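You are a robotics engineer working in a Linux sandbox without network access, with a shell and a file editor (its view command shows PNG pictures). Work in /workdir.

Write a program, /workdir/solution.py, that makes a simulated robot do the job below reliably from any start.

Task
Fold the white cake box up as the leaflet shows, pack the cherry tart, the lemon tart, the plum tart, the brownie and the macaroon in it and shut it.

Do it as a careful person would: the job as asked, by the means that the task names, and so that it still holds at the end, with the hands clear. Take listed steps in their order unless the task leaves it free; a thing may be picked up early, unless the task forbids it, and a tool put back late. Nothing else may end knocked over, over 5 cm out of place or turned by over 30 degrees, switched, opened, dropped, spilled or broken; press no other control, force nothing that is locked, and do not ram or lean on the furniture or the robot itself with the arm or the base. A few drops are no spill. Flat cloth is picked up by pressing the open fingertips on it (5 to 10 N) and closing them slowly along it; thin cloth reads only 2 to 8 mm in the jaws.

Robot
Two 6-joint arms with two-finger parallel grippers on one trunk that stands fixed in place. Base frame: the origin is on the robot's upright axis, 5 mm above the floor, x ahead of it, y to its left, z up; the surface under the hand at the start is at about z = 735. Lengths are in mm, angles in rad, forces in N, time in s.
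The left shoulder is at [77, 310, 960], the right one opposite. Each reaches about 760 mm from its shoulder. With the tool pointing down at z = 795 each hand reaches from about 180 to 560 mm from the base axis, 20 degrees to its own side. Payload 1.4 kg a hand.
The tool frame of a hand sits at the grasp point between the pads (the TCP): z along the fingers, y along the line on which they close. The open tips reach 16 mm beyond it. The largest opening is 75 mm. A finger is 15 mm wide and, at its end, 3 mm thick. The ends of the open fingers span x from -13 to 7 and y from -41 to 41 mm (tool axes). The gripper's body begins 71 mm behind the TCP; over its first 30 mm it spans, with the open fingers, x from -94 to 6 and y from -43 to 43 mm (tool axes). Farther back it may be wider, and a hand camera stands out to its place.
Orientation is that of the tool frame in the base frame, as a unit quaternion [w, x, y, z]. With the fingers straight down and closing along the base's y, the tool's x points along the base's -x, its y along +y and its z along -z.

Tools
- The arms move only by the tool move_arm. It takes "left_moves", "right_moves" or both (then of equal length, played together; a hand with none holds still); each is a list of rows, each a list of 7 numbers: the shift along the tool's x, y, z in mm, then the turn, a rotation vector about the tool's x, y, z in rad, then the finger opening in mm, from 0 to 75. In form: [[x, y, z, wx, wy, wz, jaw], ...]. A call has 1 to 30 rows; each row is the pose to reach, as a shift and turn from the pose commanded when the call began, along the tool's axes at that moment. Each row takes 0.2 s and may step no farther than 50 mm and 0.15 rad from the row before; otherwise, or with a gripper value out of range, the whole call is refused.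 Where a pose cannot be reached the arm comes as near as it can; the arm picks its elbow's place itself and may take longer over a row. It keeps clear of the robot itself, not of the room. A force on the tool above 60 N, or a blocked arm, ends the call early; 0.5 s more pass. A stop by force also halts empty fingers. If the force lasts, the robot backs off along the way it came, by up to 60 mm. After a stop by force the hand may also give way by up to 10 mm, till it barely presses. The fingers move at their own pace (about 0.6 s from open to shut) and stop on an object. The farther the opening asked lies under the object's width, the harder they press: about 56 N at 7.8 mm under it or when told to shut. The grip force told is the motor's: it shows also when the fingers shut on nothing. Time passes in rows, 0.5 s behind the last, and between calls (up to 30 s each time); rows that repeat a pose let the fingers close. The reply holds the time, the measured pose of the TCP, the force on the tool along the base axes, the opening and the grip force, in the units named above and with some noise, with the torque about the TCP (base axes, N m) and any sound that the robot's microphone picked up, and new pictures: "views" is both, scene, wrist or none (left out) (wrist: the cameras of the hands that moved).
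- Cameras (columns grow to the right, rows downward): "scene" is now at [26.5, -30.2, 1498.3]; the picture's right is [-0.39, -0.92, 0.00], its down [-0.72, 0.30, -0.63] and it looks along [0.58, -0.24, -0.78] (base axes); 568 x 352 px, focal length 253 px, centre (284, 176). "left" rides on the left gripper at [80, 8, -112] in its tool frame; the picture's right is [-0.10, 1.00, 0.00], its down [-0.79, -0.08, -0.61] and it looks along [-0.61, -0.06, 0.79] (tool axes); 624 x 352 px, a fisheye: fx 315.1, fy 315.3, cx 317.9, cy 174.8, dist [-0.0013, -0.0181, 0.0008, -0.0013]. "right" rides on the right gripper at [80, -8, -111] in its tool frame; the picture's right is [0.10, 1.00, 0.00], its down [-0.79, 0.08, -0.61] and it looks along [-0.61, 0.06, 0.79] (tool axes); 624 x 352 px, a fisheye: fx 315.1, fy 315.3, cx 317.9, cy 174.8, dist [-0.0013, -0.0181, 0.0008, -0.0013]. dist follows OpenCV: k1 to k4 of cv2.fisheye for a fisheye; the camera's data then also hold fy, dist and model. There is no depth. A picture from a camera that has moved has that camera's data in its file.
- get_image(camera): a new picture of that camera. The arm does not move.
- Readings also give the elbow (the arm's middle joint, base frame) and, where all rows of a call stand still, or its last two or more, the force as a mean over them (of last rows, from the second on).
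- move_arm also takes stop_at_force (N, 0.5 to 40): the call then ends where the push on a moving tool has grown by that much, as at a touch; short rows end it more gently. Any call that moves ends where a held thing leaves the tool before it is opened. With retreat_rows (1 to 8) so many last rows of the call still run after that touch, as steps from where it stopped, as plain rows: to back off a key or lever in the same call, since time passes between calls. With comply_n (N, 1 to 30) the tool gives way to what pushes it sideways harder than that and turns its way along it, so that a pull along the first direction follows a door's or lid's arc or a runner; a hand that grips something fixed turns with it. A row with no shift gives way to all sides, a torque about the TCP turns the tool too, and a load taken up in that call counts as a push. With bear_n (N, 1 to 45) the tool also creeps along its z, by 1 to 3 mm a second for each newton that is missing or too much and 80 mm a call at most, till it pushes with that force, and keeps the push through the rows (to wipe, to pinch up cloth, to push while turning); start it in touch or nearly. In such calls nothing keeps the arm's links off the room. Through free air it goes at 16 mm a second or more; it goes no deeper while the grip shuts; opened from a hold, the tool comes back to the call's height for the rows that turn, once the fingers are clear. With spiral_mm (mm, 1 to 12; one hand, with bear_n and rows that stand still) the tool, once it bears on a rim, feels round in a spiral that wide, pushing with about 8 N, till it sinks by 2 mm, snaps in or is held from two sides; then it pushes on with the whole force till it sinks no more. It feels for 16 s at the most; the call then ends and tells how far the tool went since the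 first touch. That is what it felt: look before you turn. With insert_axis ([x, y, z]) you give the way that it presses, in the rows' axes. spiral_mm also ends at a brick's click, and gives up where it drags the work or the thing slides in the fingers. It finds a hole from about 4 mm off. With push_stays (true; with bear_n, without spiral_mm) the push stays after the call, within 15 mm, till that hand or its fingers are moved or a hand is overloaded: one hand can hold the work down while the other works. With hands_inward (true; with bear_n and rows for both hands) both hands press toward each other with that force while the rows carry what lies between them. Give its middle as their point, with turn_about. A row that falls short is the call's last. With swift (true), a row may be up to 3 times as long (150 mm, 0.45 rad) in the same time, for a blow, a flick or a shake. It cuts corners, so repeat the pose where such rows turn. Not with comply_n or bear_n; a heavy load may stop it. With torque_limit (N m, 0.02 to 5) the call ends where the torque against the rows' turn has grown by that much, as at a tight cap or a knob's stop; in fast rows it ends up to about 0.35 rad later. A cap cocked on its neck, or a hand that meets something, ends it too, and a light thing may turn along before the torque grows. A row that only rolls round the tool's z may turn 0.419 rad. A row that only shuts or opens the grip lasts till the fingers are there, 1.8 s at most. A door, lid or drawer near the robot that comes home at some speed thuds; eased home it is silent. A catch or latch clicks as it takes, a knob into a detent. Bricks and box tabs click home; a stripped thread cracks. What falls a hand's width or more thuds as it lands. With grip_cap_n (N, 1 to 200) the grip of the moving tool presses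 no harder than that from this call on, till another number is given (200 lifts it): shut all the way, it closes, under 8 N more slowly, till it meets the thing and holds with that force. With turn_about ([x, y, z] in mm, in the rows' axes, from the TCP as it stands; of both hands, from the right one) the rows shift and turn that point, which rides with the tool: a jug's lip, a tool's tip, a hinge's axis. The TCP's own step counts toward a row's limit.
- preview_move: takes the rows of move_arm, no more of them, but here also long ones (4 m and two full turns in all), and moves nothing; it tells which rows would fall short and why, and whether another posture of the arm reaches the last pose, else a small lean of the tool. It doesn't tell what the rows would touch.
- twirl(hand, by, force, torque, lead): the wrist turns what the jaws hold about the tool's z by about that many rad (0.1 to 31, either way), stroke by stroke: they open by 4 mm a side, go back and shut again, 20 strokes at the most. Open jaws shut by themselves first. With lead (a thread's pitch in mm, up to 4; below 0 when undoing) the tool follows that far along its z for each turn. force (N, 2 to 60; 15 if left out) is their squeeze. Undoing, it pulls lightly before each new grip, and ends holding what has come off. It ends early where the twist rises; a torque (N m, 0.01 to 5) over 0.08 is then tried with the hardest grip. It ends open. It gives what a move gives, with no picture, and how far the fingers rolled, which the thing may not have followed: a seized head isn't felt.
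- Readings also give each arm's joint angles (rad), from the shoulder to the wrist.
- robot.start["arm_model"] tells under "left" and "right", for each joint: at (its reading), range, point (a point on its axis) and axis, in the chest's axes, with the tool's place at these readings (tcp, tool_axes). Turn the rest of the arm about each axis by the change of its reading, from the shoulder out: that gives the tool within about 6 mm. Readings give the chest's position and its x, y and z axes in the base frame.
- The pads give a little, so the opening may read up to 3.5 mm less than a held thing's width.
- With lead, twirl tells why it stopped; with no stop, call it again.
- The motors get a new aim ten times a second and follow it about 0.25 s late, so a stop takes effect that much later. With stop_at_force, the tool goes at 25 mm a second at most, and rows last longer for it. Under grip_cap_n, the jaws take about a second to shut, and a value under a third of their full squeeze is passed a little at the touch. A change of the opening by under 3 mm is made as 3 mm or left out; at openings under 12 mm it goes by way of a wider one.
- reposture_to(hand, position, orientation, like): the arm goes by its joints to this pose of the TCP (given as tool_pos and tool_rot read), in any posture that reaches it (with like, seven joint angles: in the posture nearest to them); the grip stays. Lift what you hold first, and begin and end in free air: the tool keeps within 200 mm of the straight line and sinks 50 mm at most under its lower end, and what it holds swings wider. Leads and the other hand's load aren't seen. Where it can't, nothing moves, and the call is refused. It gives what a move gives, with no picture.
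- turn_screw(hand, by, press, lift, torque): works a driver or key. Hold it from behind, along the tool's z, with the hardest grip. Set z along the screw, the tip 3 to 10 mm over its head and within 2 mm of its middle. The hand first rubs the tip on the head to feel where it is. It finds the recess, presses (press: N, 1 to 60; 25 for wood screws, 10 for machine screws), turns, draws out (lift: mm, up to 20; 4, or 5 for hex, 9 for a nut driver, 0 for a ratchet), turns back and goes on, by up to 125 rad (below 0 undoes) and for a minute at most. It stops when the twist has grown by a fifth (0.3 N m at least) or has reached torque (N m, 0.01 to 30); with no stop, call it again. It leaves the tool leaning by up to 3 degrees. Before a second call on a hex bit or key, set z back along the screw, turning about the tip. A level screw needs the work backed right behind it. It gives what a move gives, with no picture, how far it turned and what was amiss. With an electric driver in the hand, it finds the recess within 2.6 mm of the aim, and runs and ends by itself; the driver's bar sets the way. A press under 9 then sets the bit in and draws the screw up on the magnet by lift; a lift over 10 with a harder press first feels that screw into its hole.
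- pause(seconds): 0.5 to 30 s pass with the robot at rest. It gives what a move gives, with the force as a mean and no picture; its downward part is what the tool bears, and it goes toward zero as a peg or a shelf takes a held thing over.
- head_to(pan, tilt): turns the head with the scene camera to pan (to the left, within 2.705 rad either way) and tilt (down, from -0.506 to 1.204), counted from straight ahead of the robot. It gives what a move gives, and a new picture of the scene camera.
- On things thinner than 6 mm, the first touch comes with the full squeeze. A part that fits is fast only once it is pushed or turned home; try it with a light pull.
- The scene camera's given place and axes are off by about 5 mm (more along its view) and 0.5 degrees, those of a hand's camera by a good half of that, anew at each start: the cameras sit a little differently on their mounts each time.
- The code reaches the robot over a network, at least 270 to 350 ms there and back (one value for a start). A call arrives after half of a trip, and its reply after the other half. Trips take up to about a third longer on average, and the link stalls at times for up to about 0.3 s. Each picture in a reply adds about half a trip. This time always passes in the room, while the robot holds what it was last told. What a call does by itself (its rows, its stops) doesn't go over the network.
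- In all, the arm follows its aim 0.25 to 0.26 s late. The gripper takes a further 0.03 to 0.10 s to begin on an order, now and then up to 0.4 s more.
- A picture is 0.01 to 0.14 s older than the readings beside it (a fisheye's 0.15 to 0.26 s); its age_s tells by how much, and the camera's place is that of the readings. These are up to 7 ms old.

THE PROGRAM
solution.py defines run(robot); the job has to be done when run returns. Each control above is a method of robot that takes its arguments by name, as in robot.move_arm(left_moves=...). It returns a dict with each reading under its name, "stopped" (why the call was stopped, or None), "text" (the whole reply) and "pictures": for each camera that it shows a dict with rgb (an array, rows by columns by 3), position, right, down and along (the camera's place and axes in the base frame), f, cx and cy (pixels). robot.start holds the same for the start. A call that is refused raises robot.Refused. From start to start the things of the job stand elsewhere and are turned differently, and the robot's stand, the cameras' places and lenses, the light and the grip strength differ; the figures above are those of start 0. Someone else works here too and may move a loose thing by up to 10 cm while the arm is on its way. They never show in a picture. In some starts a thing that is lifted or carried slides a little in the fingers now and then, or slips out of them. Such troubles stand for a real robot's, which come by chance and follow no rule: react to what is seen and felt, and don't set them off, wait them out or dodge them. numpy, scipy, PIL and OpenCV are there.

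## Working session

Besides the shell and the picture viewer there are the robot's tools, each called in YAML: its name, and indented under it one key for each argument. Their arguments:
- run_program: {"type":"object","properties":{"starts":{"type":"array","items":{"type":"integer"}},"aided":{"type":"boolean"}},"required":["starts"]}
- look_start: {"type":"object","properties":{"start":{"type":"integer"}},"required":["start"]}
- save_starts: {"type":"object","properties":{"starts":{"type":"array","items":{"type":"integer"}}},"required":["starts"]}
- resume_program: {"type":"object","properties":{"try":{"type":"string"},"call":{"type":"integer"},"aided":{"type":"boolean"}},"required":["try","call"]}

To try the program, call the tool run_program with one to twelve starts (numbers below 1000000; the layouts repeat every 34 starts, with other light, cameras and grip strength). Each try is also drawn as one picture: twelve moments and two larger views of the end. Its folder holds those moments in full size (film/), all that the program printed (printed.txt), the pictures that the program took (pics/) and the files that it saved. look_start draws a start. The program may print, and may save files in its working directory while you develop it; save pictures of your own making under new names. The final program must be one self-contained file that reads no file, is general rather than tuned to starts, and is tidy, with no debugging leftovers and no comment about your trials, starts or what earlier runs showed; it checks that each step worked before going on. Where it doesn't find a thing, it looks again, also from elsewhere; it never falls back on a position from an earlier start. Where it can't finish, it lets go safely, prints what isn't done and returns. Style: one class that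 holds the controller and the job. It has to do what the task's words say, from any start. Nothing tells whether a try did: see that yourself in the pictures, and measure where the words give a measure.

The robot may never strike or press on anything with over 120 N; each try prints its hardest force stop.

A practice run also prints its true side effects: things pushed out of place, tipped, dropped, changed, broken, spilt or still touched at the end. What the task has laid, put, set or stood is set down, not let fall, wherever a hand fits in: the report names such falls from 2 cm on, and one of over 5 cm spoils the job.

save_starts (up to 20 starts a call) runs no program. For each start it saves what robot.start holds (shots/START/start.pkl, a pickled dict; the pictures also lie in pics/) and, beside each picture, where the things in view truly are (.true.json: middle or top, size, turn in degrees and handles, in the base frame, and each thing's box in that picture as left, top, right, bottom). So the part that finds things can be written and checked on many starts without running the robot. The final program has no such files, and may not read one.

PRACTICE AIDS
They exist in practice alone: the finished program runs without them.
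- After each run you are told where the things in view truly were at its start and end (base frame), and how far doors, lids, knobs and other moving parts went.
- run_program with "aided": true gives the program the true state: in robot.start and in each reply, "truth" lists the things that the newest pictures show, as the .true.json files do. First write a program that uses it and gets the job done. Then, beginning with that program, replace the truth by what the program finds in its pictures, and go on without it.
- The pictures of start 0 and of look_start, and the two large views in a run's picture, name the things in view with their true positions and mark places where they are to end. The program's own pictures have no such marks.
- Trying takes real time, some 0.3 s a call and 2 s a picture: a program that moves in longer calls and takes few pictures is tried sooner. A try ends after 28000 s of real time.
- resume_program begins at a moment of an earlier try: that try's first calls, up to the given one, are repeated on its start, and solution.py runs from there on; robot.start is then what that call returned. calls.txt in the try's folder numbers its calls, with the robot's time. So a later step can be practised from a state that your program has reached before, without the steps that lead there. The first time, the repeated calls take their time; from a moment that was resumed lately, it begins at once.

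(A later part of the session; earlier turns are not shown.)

```bash
cd /workdir && python3 - <<'E'
p=open('dev/p4_fold.py').read()
p=p.replace("[0, hold.v, CARD]","[hold.u, hold.v, CARD]").replace("Hold('left', v, heading, 28)","Hold('left', 0, v, heading, 28)").replace("Hold(hand, -81.5,","Hold(hand, 0, -81.5,")
a=p.index("    def ear_stances"); b=p.index("    # ------------------------------------------------------------------ the front wall")
p=p[:a]+'''    def ear_stances(self, name):
        """A stance at the ear for one hand, and a hold on the card for the other."""
        points, ways, holds = self.obstacles(box=False), {}, {}
        aside = -45 * np.sign(PANELS[name][1][0])
        places = {'left': (-60, -115) if name.startswith('bear') else (-162,),
                  'right': (190,) if name.startswith('bear') else (60, 115)}
        for hand, heading in zip(HANDS, (-90, 90)):
            options = [Hold(hand, u, v, heading + turn, pitch)
                       for pitch, u, v, turn in product((38, 25), (0, aside), places[hand], (0, -30, 30)) if v > -160 or not turn]
            holds[OTHER[hand]] = options
        alone, chosen = {}, {}

        def hold_room(stance, hold):
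            held = self.holding(hold, 0, PRESS)
            if hold not in alone:
                alone[hold] = self.room(hold.hand, [held, self.holding(hold, 65)], points)
            return min(alone[hold], self.room(stance.hand, ways[stance], points, held) - 8) if alone[hold] > 0 else alone[hold]

        def room(stance):
            above, sweep, away = self.ear_ways(name, stance)
            ways[stance] = [away[-3], away[-1], *sweep[::5], above]
            least = self.room(stance.hand, ways[stance], points)
            if least > 0:
                least, chosen[stance] = self.roomiest(holds[stance.hand], partial(hold_room, stance))
            return least

        least, stance = self.roomiest(self.stances(('right', 'left'), [0], (20, 10, 30, 0)), room)
        return least, (chosen.get(stance), stance)

    def fold_ear(self, name, choice):
        hold, stance = choice
        hand, enough = stance.hand, 85 if name.startswith('bear') else 66
        for each in HANDS:
            self.calibrate(each)
        self.park(hand)
        self.hold_down(hold)
        for _ in range(3):
            if self.angle(name) < enough:
                self.hover(hand, lambda: self.ear_ways(name, stance)[0])
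                above, sweep, away = self.ear_ways(name, stance)
                self.move(**{hand: [above] + sweep}, speed=60, hold=5, grip=10)
                reply = self.move(**{hand: away}, speed=80, hold=2, grip=200, views='both')
                self.loosen(**{name: (enough + 8, 8)})
                self.see(reply, PANELS[name][0], name)
        if self.angle(name) < enough:
            raise Trouble('an ear springs back too far')
        self.park(hand)
        self.lift_off(hold.hand)

'''+p[b:]
open('dev/p4_fold.py','w').write(p)
p=open('dev/p8_job.py').read()
p=p.replace("""        def ears(what, *names):
            return Step(what, partial(self.ear_stances, names), partial(self.fold_ears, names))
""","""        def ear(what, name):
            return Step(f'fold the {what} ear in', partial(self.ear_stances, name), partial(self.fold_ear, name))
""").replace("ears('fold the back ears in', 'bearR', 'bearL'), ears('fold the front ears in', 'fearR', 'fearL'),","ear('right back', 'bearR'), ear('left back', 'bearL'), ear('right front', 'fearR'), ear('left front', 'fearL'),")
open('dev/p8_job.py','w').write(p)
p=open('dev/p2_see.py').read().replace("/ 2 + 1.25), 16]","/ 2 + 1.9), 16]"); open('dev/p2_see.py','w').write(p)
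E
dev/mk.sh; cat > /tmp/a.py <<'E'
import sys; sys.path.insert(0,'/workdir/dev')
from ov import *
L=load('051_start5'); b=L[0][1]['pictures']['left']['rgb']
for n in (41,42,43):
    s,r,e=at(L,n); b=np.maximum(b,r['pictures']['left']['rgb']); pic={**r['pictures']['left'],'rgb':b}
    tc=S.inverse(s.camera('left',pic))@s.tool('left'); px=S.project(pic,S.apply(tc,[[6.5,39.4,16],[6.5,-39.4,16]]))
    print([(p,s.apex_near(pic,p,28),s.apex_near(pic,s.apex_near(pic,p,28)[0],12)) for p in px],s.find_fingertips('left',pic),s.mount['left'])
E
python3 /tmp/a.py;  W=330 dev/fk.sh 1 3 5 12 14 15 | sed 's/[0-9]* grip[^;]*;//g'; grep -h "EAR IN" /tmp/fk_{3,5,14}.txt
```

```text
[(array([399.8, 128.5]), (array([404.2, 129.8]), np.float32(107.14841)), (array([404.2, 129.5]), np.float32(111.75687))), (array([236.1, 142.6]), (array([238.4, 161. ]), np.float32(97.802605)), (array([239. , 160.5]), np.float32(87.07458)))] False [ 0. -0.  0.]
[(array([399.8, 128.2]), (array([404.2, 129.8]), np.float32(103.83487)), (array([404.2, 129.5]), np.float32(111.75687))), (array([236.3, 142. ]), (array([238.4, 161. ]), np.float32(97.489365)), (array([238.9, 160.5]), np.float32(87.07331)))] False [ 0. -0.  0.]
[(array([399.5, 127.5]), (array([404.2, 129.5]), np.float32(111.61247)), (array([404.2, 129.5]), np.float32(111.75687))), (array([235.7, 141.4]), (array([238.4, 161. ]), np.float32(94.94983)), (array([238.9, 160.5]), np.float32(87.07331)))] False [ 0. -0.  0.]
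== 1:  4 DRAG [ 502.6 -192. 198.1] -> [ 462.6 -192. 198.1]; 11 EXC TypeError('Hold.__new__() takes 5 positional arguments but 6 were given') ['work:1449', 'make_room:1508', 'make_room:1410', 'best_place:1397', 'prospects:1381', 'ear_stances:1093']; 11 END t 43 cpu 3;
== 3:  16 EXC TypeError('Hold.__new__() takes 5 positional arguments but 6 were given') ['work:1449', 'make_room:1508', 'make_room:1406', 'ear_stances:1093']; 16 END t 59 cpu 2;
== 5:  17 EXC TypeError('Hold.__new__() takes 5 positional arguments but 6 were given') ['work:1449', 'make_room:1508', 'make_room:1406', 'ear_stances:1093']; 17 END t 66 cpu 3;
== 12:  16 EXC TypeError('Hold.__new__() takes 5 positional arguments but 6 were given') ['work:1449', 'make_room:1508', 'make_room:1406', 'ear_stances:1093']; 16 END t 59 cpu 2;
== 14:  17 EXC TypeError('Hold.__new__() takes 5 positional arguments but 6 were given') ['work:1449', 'make_room:1508', 'make_room:1406', 'ear_stances:1093']; 17 END t 62 cpu 3;
== 15:  16 EXC TypeError('Hold.__new__() takes 5 positional arguments but 6 were given') ['work:1449', 'make_room:1508', 'make_room:1406', 'ear_stances:1093']; 16 END t 57 cpu 2;
```

```bash
cd /workdir; ls dev dev/old runs | head -150; wc -l dev/*.py; cat dev/mk.sh dev/fk.sh
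```

```text
dev:
an1.py
an2.py
an3.py
an4.py
an5.py
an_arms.py
base0.py
cam.py
dbg.py
earsim.py
exp.py
exp_arms.py
exp_click.py
exp_horn.py
exp_lift.py
exp_lift2.py
exp_pack.py
exp_roll.py
exp_shut.py
exp_stroke.py
exp_stroke2.py
exp_tuck.py
fake.py
fk.sh
kin.py
lib.py
logs.py
lp.py
mk.sh
mont.py
old
old_p1.txt
ortho.py
ov.py
p0_head.py
p1_arm.py
p2_see.py
p3_survey.py
p4_fold.py
p5_plan.py
p8_job.py
reach.py
vis.py

dev/old:
dbg.py
p0_head.py
p1_arm.py
p2_see.py
p3_fold.py

runs:
003_start2
004_start2
005_start2
006_start2
007_start2
008_start20
009_start20
010_start20
011_start20
012_start20
013_start20
014_start20
015_start20
016_start20
017_start13
017_start2
017_start20
018_start20
019_start20
020_start20
021_start29
021_start5
022_start18
023_start20
024_start5
025_start5
026_start5
027_start5
028_start5
029_start5
030_start5
031_start5
032_start5
033_start5
034_start5
035_start5
036_start5
037_start5
038_start5
039_start5
040_start5
041_start5
042_start5
043_start5
044_start5
045_start5
046_start5
047_start5
048_start5
049_start5
050_start34
050_start35
050_start36
050_start37
050_start38
050_start39
050_start40
050_start41
050_start42
050_start43
050_start44
050_start45
051_start12
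051_start14
051_start15
051_start5
    19 dev/an1.py
    31 dev/an2.py
    38 dev/an3.py
    29 dev/an4.py
    33 dev/an5.py
    19 dev/an_arms.py
    67 dev/base0.py
    17 dev/cam.py
    80 dev/dbg.py
    37 dev/earsim.py
     1 dev/exp.py
    27 dev/exp_arms.py
    15 dev/exp_click.py
    15 dev/exp_horn.py
    30 dev/exp_lift.py
    23 dev/exp_lift2.py
    15 dev/exp_pack.py
    34 dev/exp_roll.py
    79 dev/exp_shut.py
    36 dev/exp_stroke.py
    27 dev/exp_stroke2.py
    15 dev/exp_tuck.py
    47 dev/fake.py
    49 dev/kin.py
  1534 dev/lib.py
    10 dev/logs.py
    15 dev/lp.py
    13 dev/mont.py
    18 dev/ortho.py
    24 dev/ov.py
   254 dev/p0_head.py
   288 dev/p1_arm.py
   269 dev/p2_see.py
    85 dev/p3_survey.py
   363 dev/p4_fold.py
   156 dev/p5_plan.py
    39 dev/p8_job.py
    16 dev/reach.py
   143 dev/vis.py
  4010 total
#!/bin/bash
# mk.sh [expfile] [run folder, call number to resume after]
cd /workdir; cat dev/p[0-9]*_*.py dev/dbg.py > dev/lib.py; cat dev/lib.py ${1:-dev/exp.py} > solution.py
if [ -n "$2" ]; then python3 - "$2" "$3" >> solution.py <<'P'
import sys,pickle,base64,zlib
L=pickle.load(open(sys.argv[1]+'/log.pkl','rb')); e=[e for _,_,e in L if e and e['n']==int(sys.argv[2])+1][0]
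print('STATE=%r'%base64.b64encode(zlib.compress(pickle.dumps(e['pre']))))
P
fi
python3 -c "import solution"
#!/bin/bash
# compact fake runs, two at a time
cd /workdir; export OMP_NUM_THREADS=1 OPENBLAS_NUM_THREADS=1
printf '%s\n' "$@" | xargs -P2 -I{} sh -c 'python3 dev/fake.py {} > /tmp/fk_{}.txt 2>&1'
for n in "$@"; do echo "== $n: $(grep -E 'SLIDE|EXC|grip|END|Error|DRAG' /tmp/fk_$n.txt | sed 's/  */ /g' | tr '\n' ';' | cut -c1-${W:-420})"; done
```

```bash
cd /workdir; cat dev/p0_head.py dev/p1_arm.py
```

```text
"""Folds the cake box as its leaflet shows, packs the five pastries in it and shuts it.

Lengths are in mm and poses are 4x4 matrices. The box frame has its origin on the table under the
middle of the box's floor, u towards the box's right side, v towards its back and z up.
"""
from collections import namedtuple
from functools import partial
from itertools import product

import cv2
import numpy as np
from scipy.spatial import ConvexHull
from scipy.spatial.distance import cdist
from scipy.spatial.transform import Rotation

HANDS = ('left', 'right')
OTHER = {'left': 'right', 'right': 'left'}
UP = np.array([0., 0., 1.])


def rotation(vector):
    return cv2.Rodrigues(np.asarray(vector, float))[0]


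def rotvec(matrix):
    return Rotation.from_matrix(matrix).as_rotvec()


def unit(v):
    v = np.asarray(v, float)
    return v / (np.linalg.norm(v, axis=-1, keepdims=True) + 1e-12)


def about(axis, degrees):
    return rotation(unit(axis) * np.radians(degrees))


def pose(R=np.eye(3), p=(0, 0, 0)):
    M = np.eye(4)
    M[:3, :3], M[:3, 3] = R, p
    return M


def inverse(M):
    return pose(M[:3, :3].T, -M[:3, :3].T @ M[:3, 3])


def apply(M, points):
    return np.asarray(points, float) @ M[:3, :3].T + M[:3, 3]


def nudged(M, twist):
    """The pose shifted by twist[:3] and turned on the spot by twist[3:]."""
    return pose(rotation(twist[3:]) @ M[:3, :3], M[:3, 3] + twist[:3])


def gap(A, B):
    """The twist that nudges pose A into pose B."""
    return np.r_[B[:3, 3] - A[:3, 3], rotvec(B[:3, :3] @ A[:3, :3].T)]


def inside(polygon, points):
    a = np.asarray(polygon, float)
    b = np.roll(a, -1, 0)
    x, y = points[:, 0, None], points[:, 1, None]
    cross = (b[:, 0] - a[:, 0]) * (y - a[:, 1]) / (b[:, 1] - a[:, 1] + 1e-12) + a[:, 0]
    return (((a[:, 1] > y) != (b[:, 1] > y)) & (x < cross)).sum(1) % 2 == 1


def project(picture, points):
    """Pixels of points that are given in the camera's own frame."""
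    x, y, z = points[..., 0], points[..., 1], points[..., 2]
    if picture.get('model') == 'fisheye':
        r = np.hypot(x, y) + 1e-9
        angle = np.arctan2(r, z)
        scale = angle * np.polyval([*picture['dist'][::-1], 1], np.minimum(angle, 1.4) ** 2) / r
    else:
        scale = 1 / np.maximum(z, 1.)
    return np.stack([picture['cx'] + picture['f'] * scale * x,
                     picture['cy'] + picture.get('fy', picture['f']) * scale * y], -1)


def rays(picture, pixels):
    """Unit rays through pixels, in the camera's own frame."""
    pixels = np.asarray(pixels, float)
    x = (pixels[..., 0] - picture['cx']) / picture['f']
    y = (pixels[..., 1] - picture['cy']) / picture.get('fy', picture['f'])
    if picture.get('model') != 'fisheye':
        return unit(np.stack([x, y, np.ones_like(x)], -1))
    angle = r = np.hypot(x, y) + 1e-9
    for _ in range(6):
        angle = r / np.polyval([*picture['dist'][::-1], 1], angle ** 2)
    return np.stack([np.sin(angle) * x / r, np.sin(angle) * y / r, np.cos(angle)], -1)


def sample(image, pixels):
    pixels = np.asarray(pixels, np.float32)
    return cv2.remap(image, pixels[..., 0], pixels[..., 1], cv2.INTER_LINEAR, borderMode=cv2.BORDER_REPLICATE)


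def corners(low, high):
    return np.array([[x, y, z] for x in (low[0], high[0]) for y in (low[1], high[1]) for z in (low[2], high[2])], float)


def filled(vertices):
    """Points along the edges of a convex body."""
    pairs = np.unique(np.sort(ConvexHull(vertices).simplices[:, [[0, 1], [1, 2], [2, 0]]].reshape(-1, 2)), axis=0)
    return np.unique(np.vstack([np.linspace(a, b, int(np.linalg.norm(b - a) / 18) + 2) for a, b in vertices[pairs]]), axis=0)


def finer(path, parts):
    """The path with each leg cut into parts."""
    path = np.array(path, float)
    return np.vstack([path[:1], *np.linspace(path[:-1], path[1:], parts + 1, axis=1)[:, 1:]])


def polar(radius, degrees):
    return radius * np.array([np.cos(np.radians(degrees)), np.sin(np.radians(degrees))])


def wrapped(radians):
    return (radians + np.pi) % (2 * np.pi) - np.pi


# A grid of places (x, y) on and around the table, CELL apart.
CELL = 4.
GRID = np.stack(np.meshgrid(np.arange(0, 1100, CELL), np.arange(-900, 760, CELL), indexing='ij'), -1)


def cells(points):
    """Column and row of places in the grid."""
    return (np.asarray(points)[..., 1::-1] - GRID[0, 0, ::-1]) / CELL


def disc(radius):
    return cv2.getStructuringElement(cv2.MORPH_ELLIPSE, (2 * radius + 1,) * 2)


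def grown(mask, radius):
    return cv2.dilate(mask.astype(np.uint8), disc(radius)) > 0


def opened(mask, radius):
    return grown(~grown(~mask, radius), radius)


def depth(mask):
    """For each cell of the grid how far it lies inside the mask."""
    inner, outer = (cv2.distanceTransform(part.astype(np.uint8), cv2.DIST_L2, 5) for part in (mask, ~mask))
    return CELL * (inner - outer)


def largest_patch(mask):
    count, labels = cv2.connectedComponents(mask.astype(np.uint8))
    return mask & (labels == np.bincount(labels.ravel(), mask.ravel(), count).argmax())


def convex(mask):
    if not mask.any():
        return mask
    return cv2.fillConvexPoly(mask.astype(np.uint8), cv2.convexHull(np.argwhere(mask)[:, ::-1].astype(np.int32)), 1) > 0


def blank_panels():
    """name: (parent, point on the crease, direction away from the crease, outline), on the flat blank."""
    def both(half):
        return half + [(-u, v) for u, v in half[::-1]]

    panels = {
        'floor': (None, None, None, both([(96.5, -86.5), (96.5, 86.5)])),
        'front': ('floor', (0, -86.5), (0, -1), both([(97.7, -127.7), (97.7, -86.5)])),
        'top': ('front', (0, -127.7), (0, -1), both([(93.7, -134.5), (93.7, -127.7)])),
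        'inner': ('top', (0, -134.5), (0, -1), both([(37.5, -173.4), (37.5, -176.1), (72, -176.1), (72, -173.4),
                                                     (91.7, -173.4), (93, -134.5)])),
        'back': ('floor', (0, 86.5), (0, 1), both([(96.5, 86.5), (96.5, 127.5)])),
        'lid': ('back', (0, 127.5), (0, 1), both([(92.3, 127.5), (92.3, 290.5)])),
        'flap': ('lid', (0, 290.5), (0, 1), both([(86.2, 290.5), (75.2, 323.5)]))}
    for name, s in (('R', 1), ('L', -1)):
        def mirrored(points):
            return [(s * u, v) for u, v in points][::s]

        panels['side' + name] = ('floor', (s * 96.5, 0), (s, 0), mirrored(
            [(96.5, -83.2), (137.5, -83.2), (137.5, 83.2), (96.5, 83.2)]))
        panels['fear' + name] = ('side' + name, (s * 117, -83.2), (0, -1), mirrored(
            [(99.8, -135.3), (124.3, -135.3), (135.4, -117.5), (135.4, -83.2), (99.8, -83.2)]))
        panels['bear' + name] = ('side' + name, (s * 117, 83.2), (0, 1), mirrored(
            [(99.5, 83.2), (135.4, 83.2), (135.4, 112.7), (124.3, 130.8), (99.5, 130.8)]))
        panels['wing' + name] = ('lid', (s * 92.3, 209), (s, 0), mirrored(
            [(92.3, 132), (102, 135.8), (111, 145.2), (118.3, 155.8), (124.8, 170), (124.8, 271), (92.3, 284)]))
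    return panels


CARD = 3.
PANELS = blank_panels()
NAMES = list(PANELS)
LENGTH = {name: ((np.array(outline) - point) @ away).max() for name, (_, point, away, outline) in PANELS.items() if point}
LENGTH['inner'] = 39.
SLOTS = [[(s * 36.5, -77.6), (s * 72.8, -77.6), (s * 72.8, -81.4), (s * 36.5, -81.4)][::s] for s in (1, -1)]

# The right arm at zero angles, from the chest; the left one is its mirror image.
AXIS_POINTS = np.array([[60, -300, 0], [80, -300, 0], [80, -300, 264], [20, -300, 509], [20, -300, 583],
                        [20, -300, 583]], float)
AXES = np.array([[0, 0, 1], [0, 1, 0], [0, 1, 0], [0, 1, 0], [1, 0, 0], [0, 1, 0]], float)
TOOL = pose(about([1, 0, 0], -90), [64, -133.7, 583])
MIRROR = {'right': np.eye(4), 'left': np.diag([1., -1, 1, 1])}
SPAN = np.array([[-2.58, -1.53, .3, -1.535, .04, -2.055], [3.01, 2.05, 3.05, 1.535, 3.1, 2.055]])
STIFFNESS = np.array([68, 68, 68, 8.5, 8.5, 8.5]) * 1000
JOINT_LAG = np.array([.005, .011, .010, .008, .008, .008])

# In the tool frame: one finger with the jaws shut, the rest of the hand, and the end of the fingers.
FINGER = np.array([[6.5, 0, 16], [6.5, 2.5, 16], [-5.5, 0, 16], [-5.5, 2.5, 16], [7, 0, -66], [7, 25, -66],
                   [7, 25, -50], [7, 8, -12], [-56, 0, -36], [-56, 20, -40], [-94, 0, -55], [-94, 25, -55]], float)
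BODY = [corners((-94, -45, -100), (7, 45, -62)), corners((-78, -34, -190), (-10, 34, -100)),
        corners((-10, -22, -126), (95, 22, -98))]
FILLED = [filled(part) for part in [FINGER] + BODY]
TIP = np.array([.5, 0, 16])

# A waypoint: true pose, jaw opening, the push to exert there (force and moment) and speed in mm a second.
Way = namedtuple('Way', 'pose jaw push speed', defaults=(None, np.zeros(6), None))

# How a hand stands to a crease: which way round, where along it, and how far it leans to its camera's side.
Stance = namedtuple('Stance', 'hand flip along pitch')

# How a hand presses on the box's middle line: where, and the heading in the box frame and the lean of its camera's side.
Hold = namedtuple('Hold', 'hand v heading pitch')

# A stroke presses this hard (N) and rolls this far. A crease keeps the share SET of what it was bent beyond
# FLEX, and counts as flat below FLAT (degrees).
PRESS, TILT, SET, FLEX, FLAT = 24., 32., .62, 14., 8.

# For each kind of flap the angle to bend it to, and the angle at which it has to rest afterwards.
FOLDS = {'side': (163, 77), 'top': (150, 66), 'front': (84, 26), 'wing': (158, 80), 'flap': (112, 48)}

# Room to spare for a hand: no more than AMPLE is looked for, and with less than ENOUGH the box is moved.
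AMPLE, ENOUGH = 20., 4.

# Where the hands wait, and the place of the box (x, y, yaw) at which both arms reach best round it.
PARKED = {hand: Way(pose(np.diag([-1., 1, -1]), [250, y, 1000]), 75.) for hand, y in zip(HANDS, (480, -480))}
WORKPLACE = np.array([415, -75, np.radians(185)])

# A step of the job: plan() gives the room that it has and how the hands stand, and do() takes the latter.
Step = namedtuple('Step', 'what plan do')

# Layout of the filter's state: the box's pose, each arm's joint offsets and remaining pose error,
# the scene camera's pose error and the angles of the creases (degrees).
BOX, PLACE = slice(0, 6), [0, 1, 5]
OFFSETS = {'left': slice(6, 12), 'right': slice(18, 24)}
SLACK = {'left': slice(12, 18), 'right': slice(24, 30), 'scene': slice(30, 36)}
CREASE = {name: 35 + i for i, name in enumerate(NAMES) if i}
SLACK_SD = np.array([1.5, 1.5, 1.5, .006, .006, .006])


class Trouble(Exception):
    """A step that could not be done."""

class CakeBoxPacker:
    def __init__(self, robot):
        self.robot = robot
        self.reading = dict(robot.start)
        self.chest = np.array([0, 0, robot.start['chest position'][2]])
        self.mount = {hand: np.zeros(3) for hand in HANDS}
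        self.x = np.zeros(35 + len(NAMES))
        offsets = [.015, .025, .025, .035, .035, .05]
        self.P = np.diag(np.r_[[300, 300, 12, .001, .001, 2], offsets, SLACK_SD, offsets, SLACK_SD,
                               [5, 5, 7, .009, .009, .009], [.01] * (len(NAMES) - 1)] ** 2)
        self.x[[*PLACE, 2]] = *WORKPLACE, 740.
        self.aim, self.goal = {}, {}
        for hand in HANDS:
            self.aim[hand], self.goal[hand] = self.joints(hand), Way(self.tool(hand), 75.)
        self.rims = self.rim_points()
        self.skin = self.skin_points()
        self.hulls = [ConvexHull(part).equations for part in [FINGER] + BODY]
        self.scenery = {}
        self.table = self.free = np.full(GRID.shape[:2], 100, np.float32)
        self.calibrated = set()
        self.clicks = 0

    # ------------------------------------------------------------------ kinematics

    def forward(self, hand, q):
        """The tool's pose at these joint angles, the Jacobian, and a point on each joint's axis."""
        R, t = np.eye(3), self.chest
        points, axes = np.empty((6, 3)), np.empty((6, 3))
        for i in range(6):
            points[i], axes[i] = R @ AXIS_POINTS[i] + t, R @ AXES[i]
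            R = R @ rotation(AXES[i] * q[i])
            t = points[i] - R @ AXIS_POINTS[i]
        mirror = MIRROR[hand]
        tool = mirror @ pose(R, t) @ TOOL @ mirror
        points, axes = apply(mirror, points), apply(mirror, axes) * mirror[1, 1]
        return tool, np.vstack([np.cross(axes, tool[:3, 3] - points).T, axes.T]), points

    def solve(self, hand, target, leeway=0.):
        """The joint readings that truly put the tool at the target; None if there are none."""
        M = MIRROR[hand] @ nudged(target, -self.x[SLACK[hand]]) @ MIRROR[hand] @ inverse(TOOL)
        wrist = apply(M, AXIS_POINTS[5]) - self.chest - AXIS_POINTS[0]
        swing = np.arctan2(wrist[1], wrist[0])
        R = rotation(-swing * UP) @ M[:3, :3]
        pitch, bend, roll = np.arctan2(R[0, 1], R[2, 1]), np.arccos(np.clip(R[1, 1], -1, 1)), np.arctan2(R[1, 0], -R[1, 2])
        pitch = (pitch + np.pi / 2) % (2 * np.pi) - np.pi / 2
        out, up = np.hypot(*wrist[:2]) - 20 - 74 * np.sin(pitch), wrist[2] - 74 * np.cos(pitch)
        upper, fore, kink = 264., np.hypot(60, 245), np.arctan2(60, 245)
        cosine = (out ** 2 + up ** 2 - upper ** 2 - fore ** 2) / (2 * upper * fore)
        if abs(cosine) > 1:
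            return None
        elbow = np.arccos(cosine)
        shoulder = np.arctan2(out, up) - np.arctan2(fore * np.sin(elbow), upper + fore * cosine)
        q = np.array([swing, shoulder, elbow + kink, pitch - shoulder - elbow - kink, bend, roll]) - self.x[OFFSETS[hand]]
        return q if np.all((q > SPAN[0] - leeway) & (q < SPAN[1] + leeway)) else None

    def joints(self, hand):
        return np.delete(self.reading[hand + '_joint angles'], 2)

    def read_tool(self, hand):
        return pose(self.forward(hand, self.joints(hand))[0][:3, :3], self.reading[hand + '_tool_pos'])

    def tool(self, hand, x=None):
        """Where the tool truly is, as far as the filter knows."""
        x = self.x if x is None else x
        q = self.joints(hand)
        bent = gap(self.forward(hand, q)[0], self.forward(hand, q + x[OFFSETS[hand]])[0])
        return nudged(nudged(self.read_tool(hand), bent), x[SLACK[hand]])

    # ------------------------------------------------------------------ motion

    def call(self, name, **arguments):
        before = {hand: self.read_tool(hand) for hand in HANDS}
        reply = getattr(self.robot, name)(**arguments)
        self.reading.update(reply)
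        self.clicks += sum(line.count('click') for line in reply['text'].splitlines() if line.startswith('heard'))
        for hand in HANDS:
            moved = gap(before[hand], self.read_tool(hand))
            keep = np.exp(-np.linalg.norm(moved[:3]) / 200 - np.linalg.norm(moved[3:]))
            part = SLACK[hand]
            self.x[part] *= keep
            self.P[part] *= keep
            self.P[:, part] *= keep
            self.P[part, part] += np.diag((1 - keep ** 2) * SLACK_SD ** 2)
        return reply

    def rows(self, hand, ways, speed):
        """Waypoints cut into steps of one row each."""
        rows, here = [], self.goal[hand]
        for way in ways:
            way = way._replace(jaw=here.jaw if way.jaw is None else way.jaw)
            twist, stride = gap(here.pose, way.pose), .2 * (way.speed or speed)
            count = int(np.ceil(max(np.linalg.norm(twist[:3]) / min(stride, 40), np.abs(way.push - here.push)[:3].max() / 8,
                                    np.linalg.norm(twist[3:]) / min(.12, stride / 120), 1)))
            rows += [Way(nudged(here.pose, twist * share), way.jaw, here.push + (way.push - here.push) * share)
                     for share in np.arange(1, count + 1) / count]
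            here = way
        return rows

    def sprung(self, hand, q, push):
        """The command under which the soft joints rest at q and exert the push."""
        return q + push @ self.forward(hand, q)[1] / STIFFNESS if push.any() else q

    def aims(self, hand, rows):
        """The joint angles to command for the rows, each joint led by its friction."""
        aims, at, lead = [], self.joints(hand), 0.
        for row in rows:
            q = self.solve(hand, row.pose, leeway=.1)
            if q is None:
                raise Trouble(f'the {hand} arm cannot reach a pose')
            want = np.clip((q - at) / .003, -1, 1)
            lead = np.where(np.abs(want) > .1, want, .6 * lead)
            at = np.clip(at, q + (lead - 1) * JOINT_LAG, q + (lead + 1) * JOINT_LAG)
            aims.append(self.sprung(hand, q, row.push) + lead * JOINT_LAG)
        return np.clip(aims, SPAN[0] + .004, SPAN[1] - .004)

    def move(self, speed=200., hold=0, views=None, grip=None, **ways):
        """Takes one or both hands through their waypoints, and holds the last for some rows."""
        rows = {hand: self.rows(hand, way, speed) for hand, way in ways.items()}
        count = max(map(len, rows.values())) + hold
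        rows = {hand: own + own[-1:] * (count - len(own)) for hand, own in rows.items()}
        aims = {hand: np.vstack([self.aim[hand], self.aims(hand, own)]) for hand, own in rows.items()}
        poses = {hand: [self.forward(hand, q)[0] for q in own] for hand, own in aims.items()}
        places = [0.]
        for k in range(count):
            size = np.max([np.linalg.norm(gap(own[k], own[k + 1]).reshape(2, 3), axis=1) / [48, .144] for own in poses.values()])
            places += list(np.linspace(k, k + 1, int(size) + 2)[1:])
        for first in range(1, len(places), 30):
            part = places[first:first + 30]
            arguments = {'views': views} if views and part[-1] == count else {}
            if grip:
                arguments['grip_cap_n'] = grip
            sent = {hand: np.transpose([np.interp(part, range(count + 1), own) for own in aims[hand].T]) for hand in rows}
            for hand in rows:
                back = inverse(self.forward(hand, self.aim[hand])[0])
                moves = [back @ self.forward(hand, q)[0] for q in sent[hand]]
                arguments[hand + '_moves'] = [[*map(float, M[:3, 3]), *map(float, rotvec(M[:3, :3])),
                                               float(rows[hand][int(np.ceil(place)) - 1].jaw)] for M, place in zip(moves, part)]
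            reply = self.call('move_arm', **arguments)
            for hand in rows:
                self.aim[hand], self.goal[hand] = sent[hand][-1], rows[hand][int(np.ceil(part[-1])) - 1]
            if reply['stopped'] or 'out of reach' in reply['text']:
                for hand in rows:
                    self.aim[hand], self.goal[hand] = self.joints(hand), Way(self.tool(hand), self.goal[hand].jaw)
                raise Trouble(f"a move ended early ({reply['stopped'] or 'out of reach'})")
        return reply

    # ------------------------------------------------------------------ keeping clear

    @staticmethod
    def skin_points():
        """Points all over the flat blank, for each panel."""
        skin = {}
        for name, (_, _, _, outline) in PANELS.items():
            low, high = np.min(outline, 0) + .5, np.max(outline, 0) - .5
            grid = np.stack(np.meshgrid(*(np.linspace(a, b, int((b - a) / 11) + 2) for a, b in zip(low, high))), -1)
            grid = grid.reshape(-1, 2)[inside(outline, grid.reshape(-1, 2))]
            skin[name] = np.c_[grid, np.full(len(grid), CARD / 2)]
        return skin

    def box_points(self, x=None):
        box = self.box(x)
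        return np.vstack([apply(box @ M, self.skin[name]) for name, M in self.panel_poses(x).items()])

    def arm_points(self, hand, way=None):
        """Points all over a hand and points along its arm's links: as they are now, or at a waypoint."""
        q = self.joints(hand) if way is None else self.solve(hand, way.pose, leeway=.1)
        tool, _, joints = self.forward(hand, q + self.x[OFFSETS[hand]])
        finger = FILLED[0] + [0, (way or self.goal[hand]).jaw / 2, 0]
        return (apply(tool, np.vstack([finger, finger * [1, -1, 1], *FILLED[1:]])),
                np.linspace(joints[1:4], joints[2:5], 6).reshape(-1, 3))

    def clearance(self, hand, way, points, other=None):
        """How far a hand and its arm stay from the points, the trunk and the other arm (at a waypoint, if given)."""
        q = self.solve(hand, way.pose, leeway=.1)
        if q is None:
            return -1000.
        other_parts, other_links = self.arm_points(OTHER[hand], other)
        local = apply(inverse(way.pose), np.vstack([points, other_parts]))
        local = local[np.abs(local - [0, 0, -87]).max(1) < 170]
        finger = np.c_[local[:, 0], np.abs(local[:, 1]) - way.jaw / 2, local[:, 2]]
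        room = [(own @ hull[:, :3].T + hull[:, 3]).max(1).min(initial=60)
                for own, hull in zip([finger] + [local] * len(BODY), self.hulls)]
        parts, links = self.arm_points(hand, way)
        high = points[points[:, 2] > links[:, 2].min() - 110]
        room += [cdist(links, high).min(initial=110) - 50, cdist(links, other_links).min() - 100,
                 cdist(links, other_parts).min() - 55, cdist(parts, other_links).min() - 55]
        parts = apply(self.forward(hand, self.sprung(hand, q, way.push))[0], np.vstack(self.hand_parts(way.jaw)))
        room.append(np.maximum(parts[:, 0] - 178, np.minimum(parts[:, 2] - self.chest[2] + 50, parts[:, 0] - 110)).min())
        return min(room)

    def ease(self, hand, way):
        """How far a waypoint lies inside the arm's reach, roughly in mm."""
        q = self.solve(hand, way.pose)
        if q is None:
            return -1000.
        both = np.array([q, self.sprung(hand, q, way.push)])
        to_stretch = 516 * (1 - np.cos((both[:, 2].min() - .24) / 2))
        return min(1.5 * (to_stretch - 2), 300 * (np.minimum(both - SPAN[0], SPAN[1] - both) - [.03, .03, .03, .03, .08, .03]).min())

    def room(self, hand, ways, points, other=None):
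        """The least ease and clearance along waypoints, and table under the fingertips where they press down.

        The other hand is taken to be parked, or at the waypoint given.
        """
        least = 1000.
        for way in ways:
            least = min(least, self.ease(hand, way))
            if way.push[2] < -10:
                tips = apply(way.pose, TIP + np.outer([-.5, .5], [0, way.jaw, 0]))
                least = min(least, sample(self.table, cells(tips)[None]).min())
            if least < 0:
                return least
        for way in ways:
            least = min(least, self.clearance(hand, way, points, other or PARKED[OTHER[hand]]))
            if least < 0:
                break
        return least

    @staticmethod
    def roomiest(options, room):
        """The first option with ample room, else the one with the most: its room and itself."""
        best = (-1000., None)
        for option in options:
            best = max(best, (room(option), option), key=lambda item: item[0])
            if best[0] >= AMPLE:
                break
        return best

    def obstacles(self, box=True):
        points = np.vstack([np.zeros((0, 3)), *self.scenery.values(), *([self.box_points()] if box else [])])
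        return points[points[:, 2] > self.x[2] + 6]

    def lifted(self, hand, M, height):
        """The pose raised, and drawn in towards the shoulder as far as its reach needs."""
        inward = unit((apply(MIRROR[hand], AXIS_POINTS[0]) - M[:3, 3]) * [1, 1, 0])
        for shift in (0, 1, -1, 2, -2, 3, 4, 6):
            raised = pose(p=height * (UP + shift * inward / 8)) @ M
            if not height or self.ease(hand, Way(raised)) > 0:
                return raised
        return None

    def route(self, hand, target, jaw):
        """Waypoints up, across and down to the target that keep as clear of everything as can be."""
        here, points, routes = self.goal[hand], self.obstacles(), []
        for level in self.x[2] + np.array([45, 90, 140, 200, 260, 320]):
            ends = [self.lifted(hand, M, max(0., level - M[2, 3])) for M in (here.pose, target)]
            a, b = (None if M is None else self.solve(hand, M, leeway=.1) for M in ends)
            if a is None or b is None:
                continue
            across = [Way(nudged(self.forward(hand, q + self.x[OFFSETS[hand]])[0], self.x[SLACK[hand]]), jaw)
                      for q in np.linspace(a, b, int(np.abs(b - a).max() / .08) + 2)]
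            lowest = min(apply(way.pose, np.vstack(self.hand_parts(jaw)))[:, 2].min() for way in across) - self.x[2]
            room = min(lowest, *(self.clearance(hand, way, points) for way in across))
            routes.append((room, [Way(ends[0], here.jaw), *across[1:], Way(target, jaw, speed=120)]))
            if room > 18:
                break
        room, ways = max(routes, key=lambda route: route[0], default=(-1, None))
        if room < 0:
            raise Trouble(f'there is no clear way for the {hand} hand')
        return ways

    def travel(self, hand, target, jaw=None, **options):
        jaw = self.goal[hand].jaw if jaw is None else jaw
        return self.move(**{hand: self.route(hand, target, jaw)}, **options)

    def park(self, *hands):
        for hand in hands:
            if np.abs(gap(self.goal[hand].pose, PARKED[hand].pose)).max() > .01:
                self.travel(hand, PARKED[hand].pose, 75., grip=200)

    @staticmethod
    def downward(hand, point, roll=0., lean=0.):
        """Axes of a hand over a point: its camera turned by roll from the shoulder's side, its fingers leaning away."""
        out = unit((point - apply(MIRROR[hand], AXIS_POINTS[0])) * [1, 1, 0])
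        across = np.cross(UP, out)
        return about(across, -lean) @ about(UP, roll) @ np.array([-out, across, -UP]).T

    def vantage(self, hand, point, distance, rolls=(0, 40, -40, 80, -80)):
        """A clear pose from which the hand's camera sees the point, just above the fingertips."""
        points = self.obstacles()
        for lean in (0, 15, -15, 30, 45, 58):
            for roll in rolls:
                R = self.downward(hand, point, roll, lean)
                M = pose(R, point - R @ ([80, 0, -112] + distance * unit([-.52, 0, 1])))
                if self.room(hand, [Way(M, 75.)], points) > 12:
                    return M
        raise Trouble(f'the {hand} camera cannot be brought to look at a place')
```

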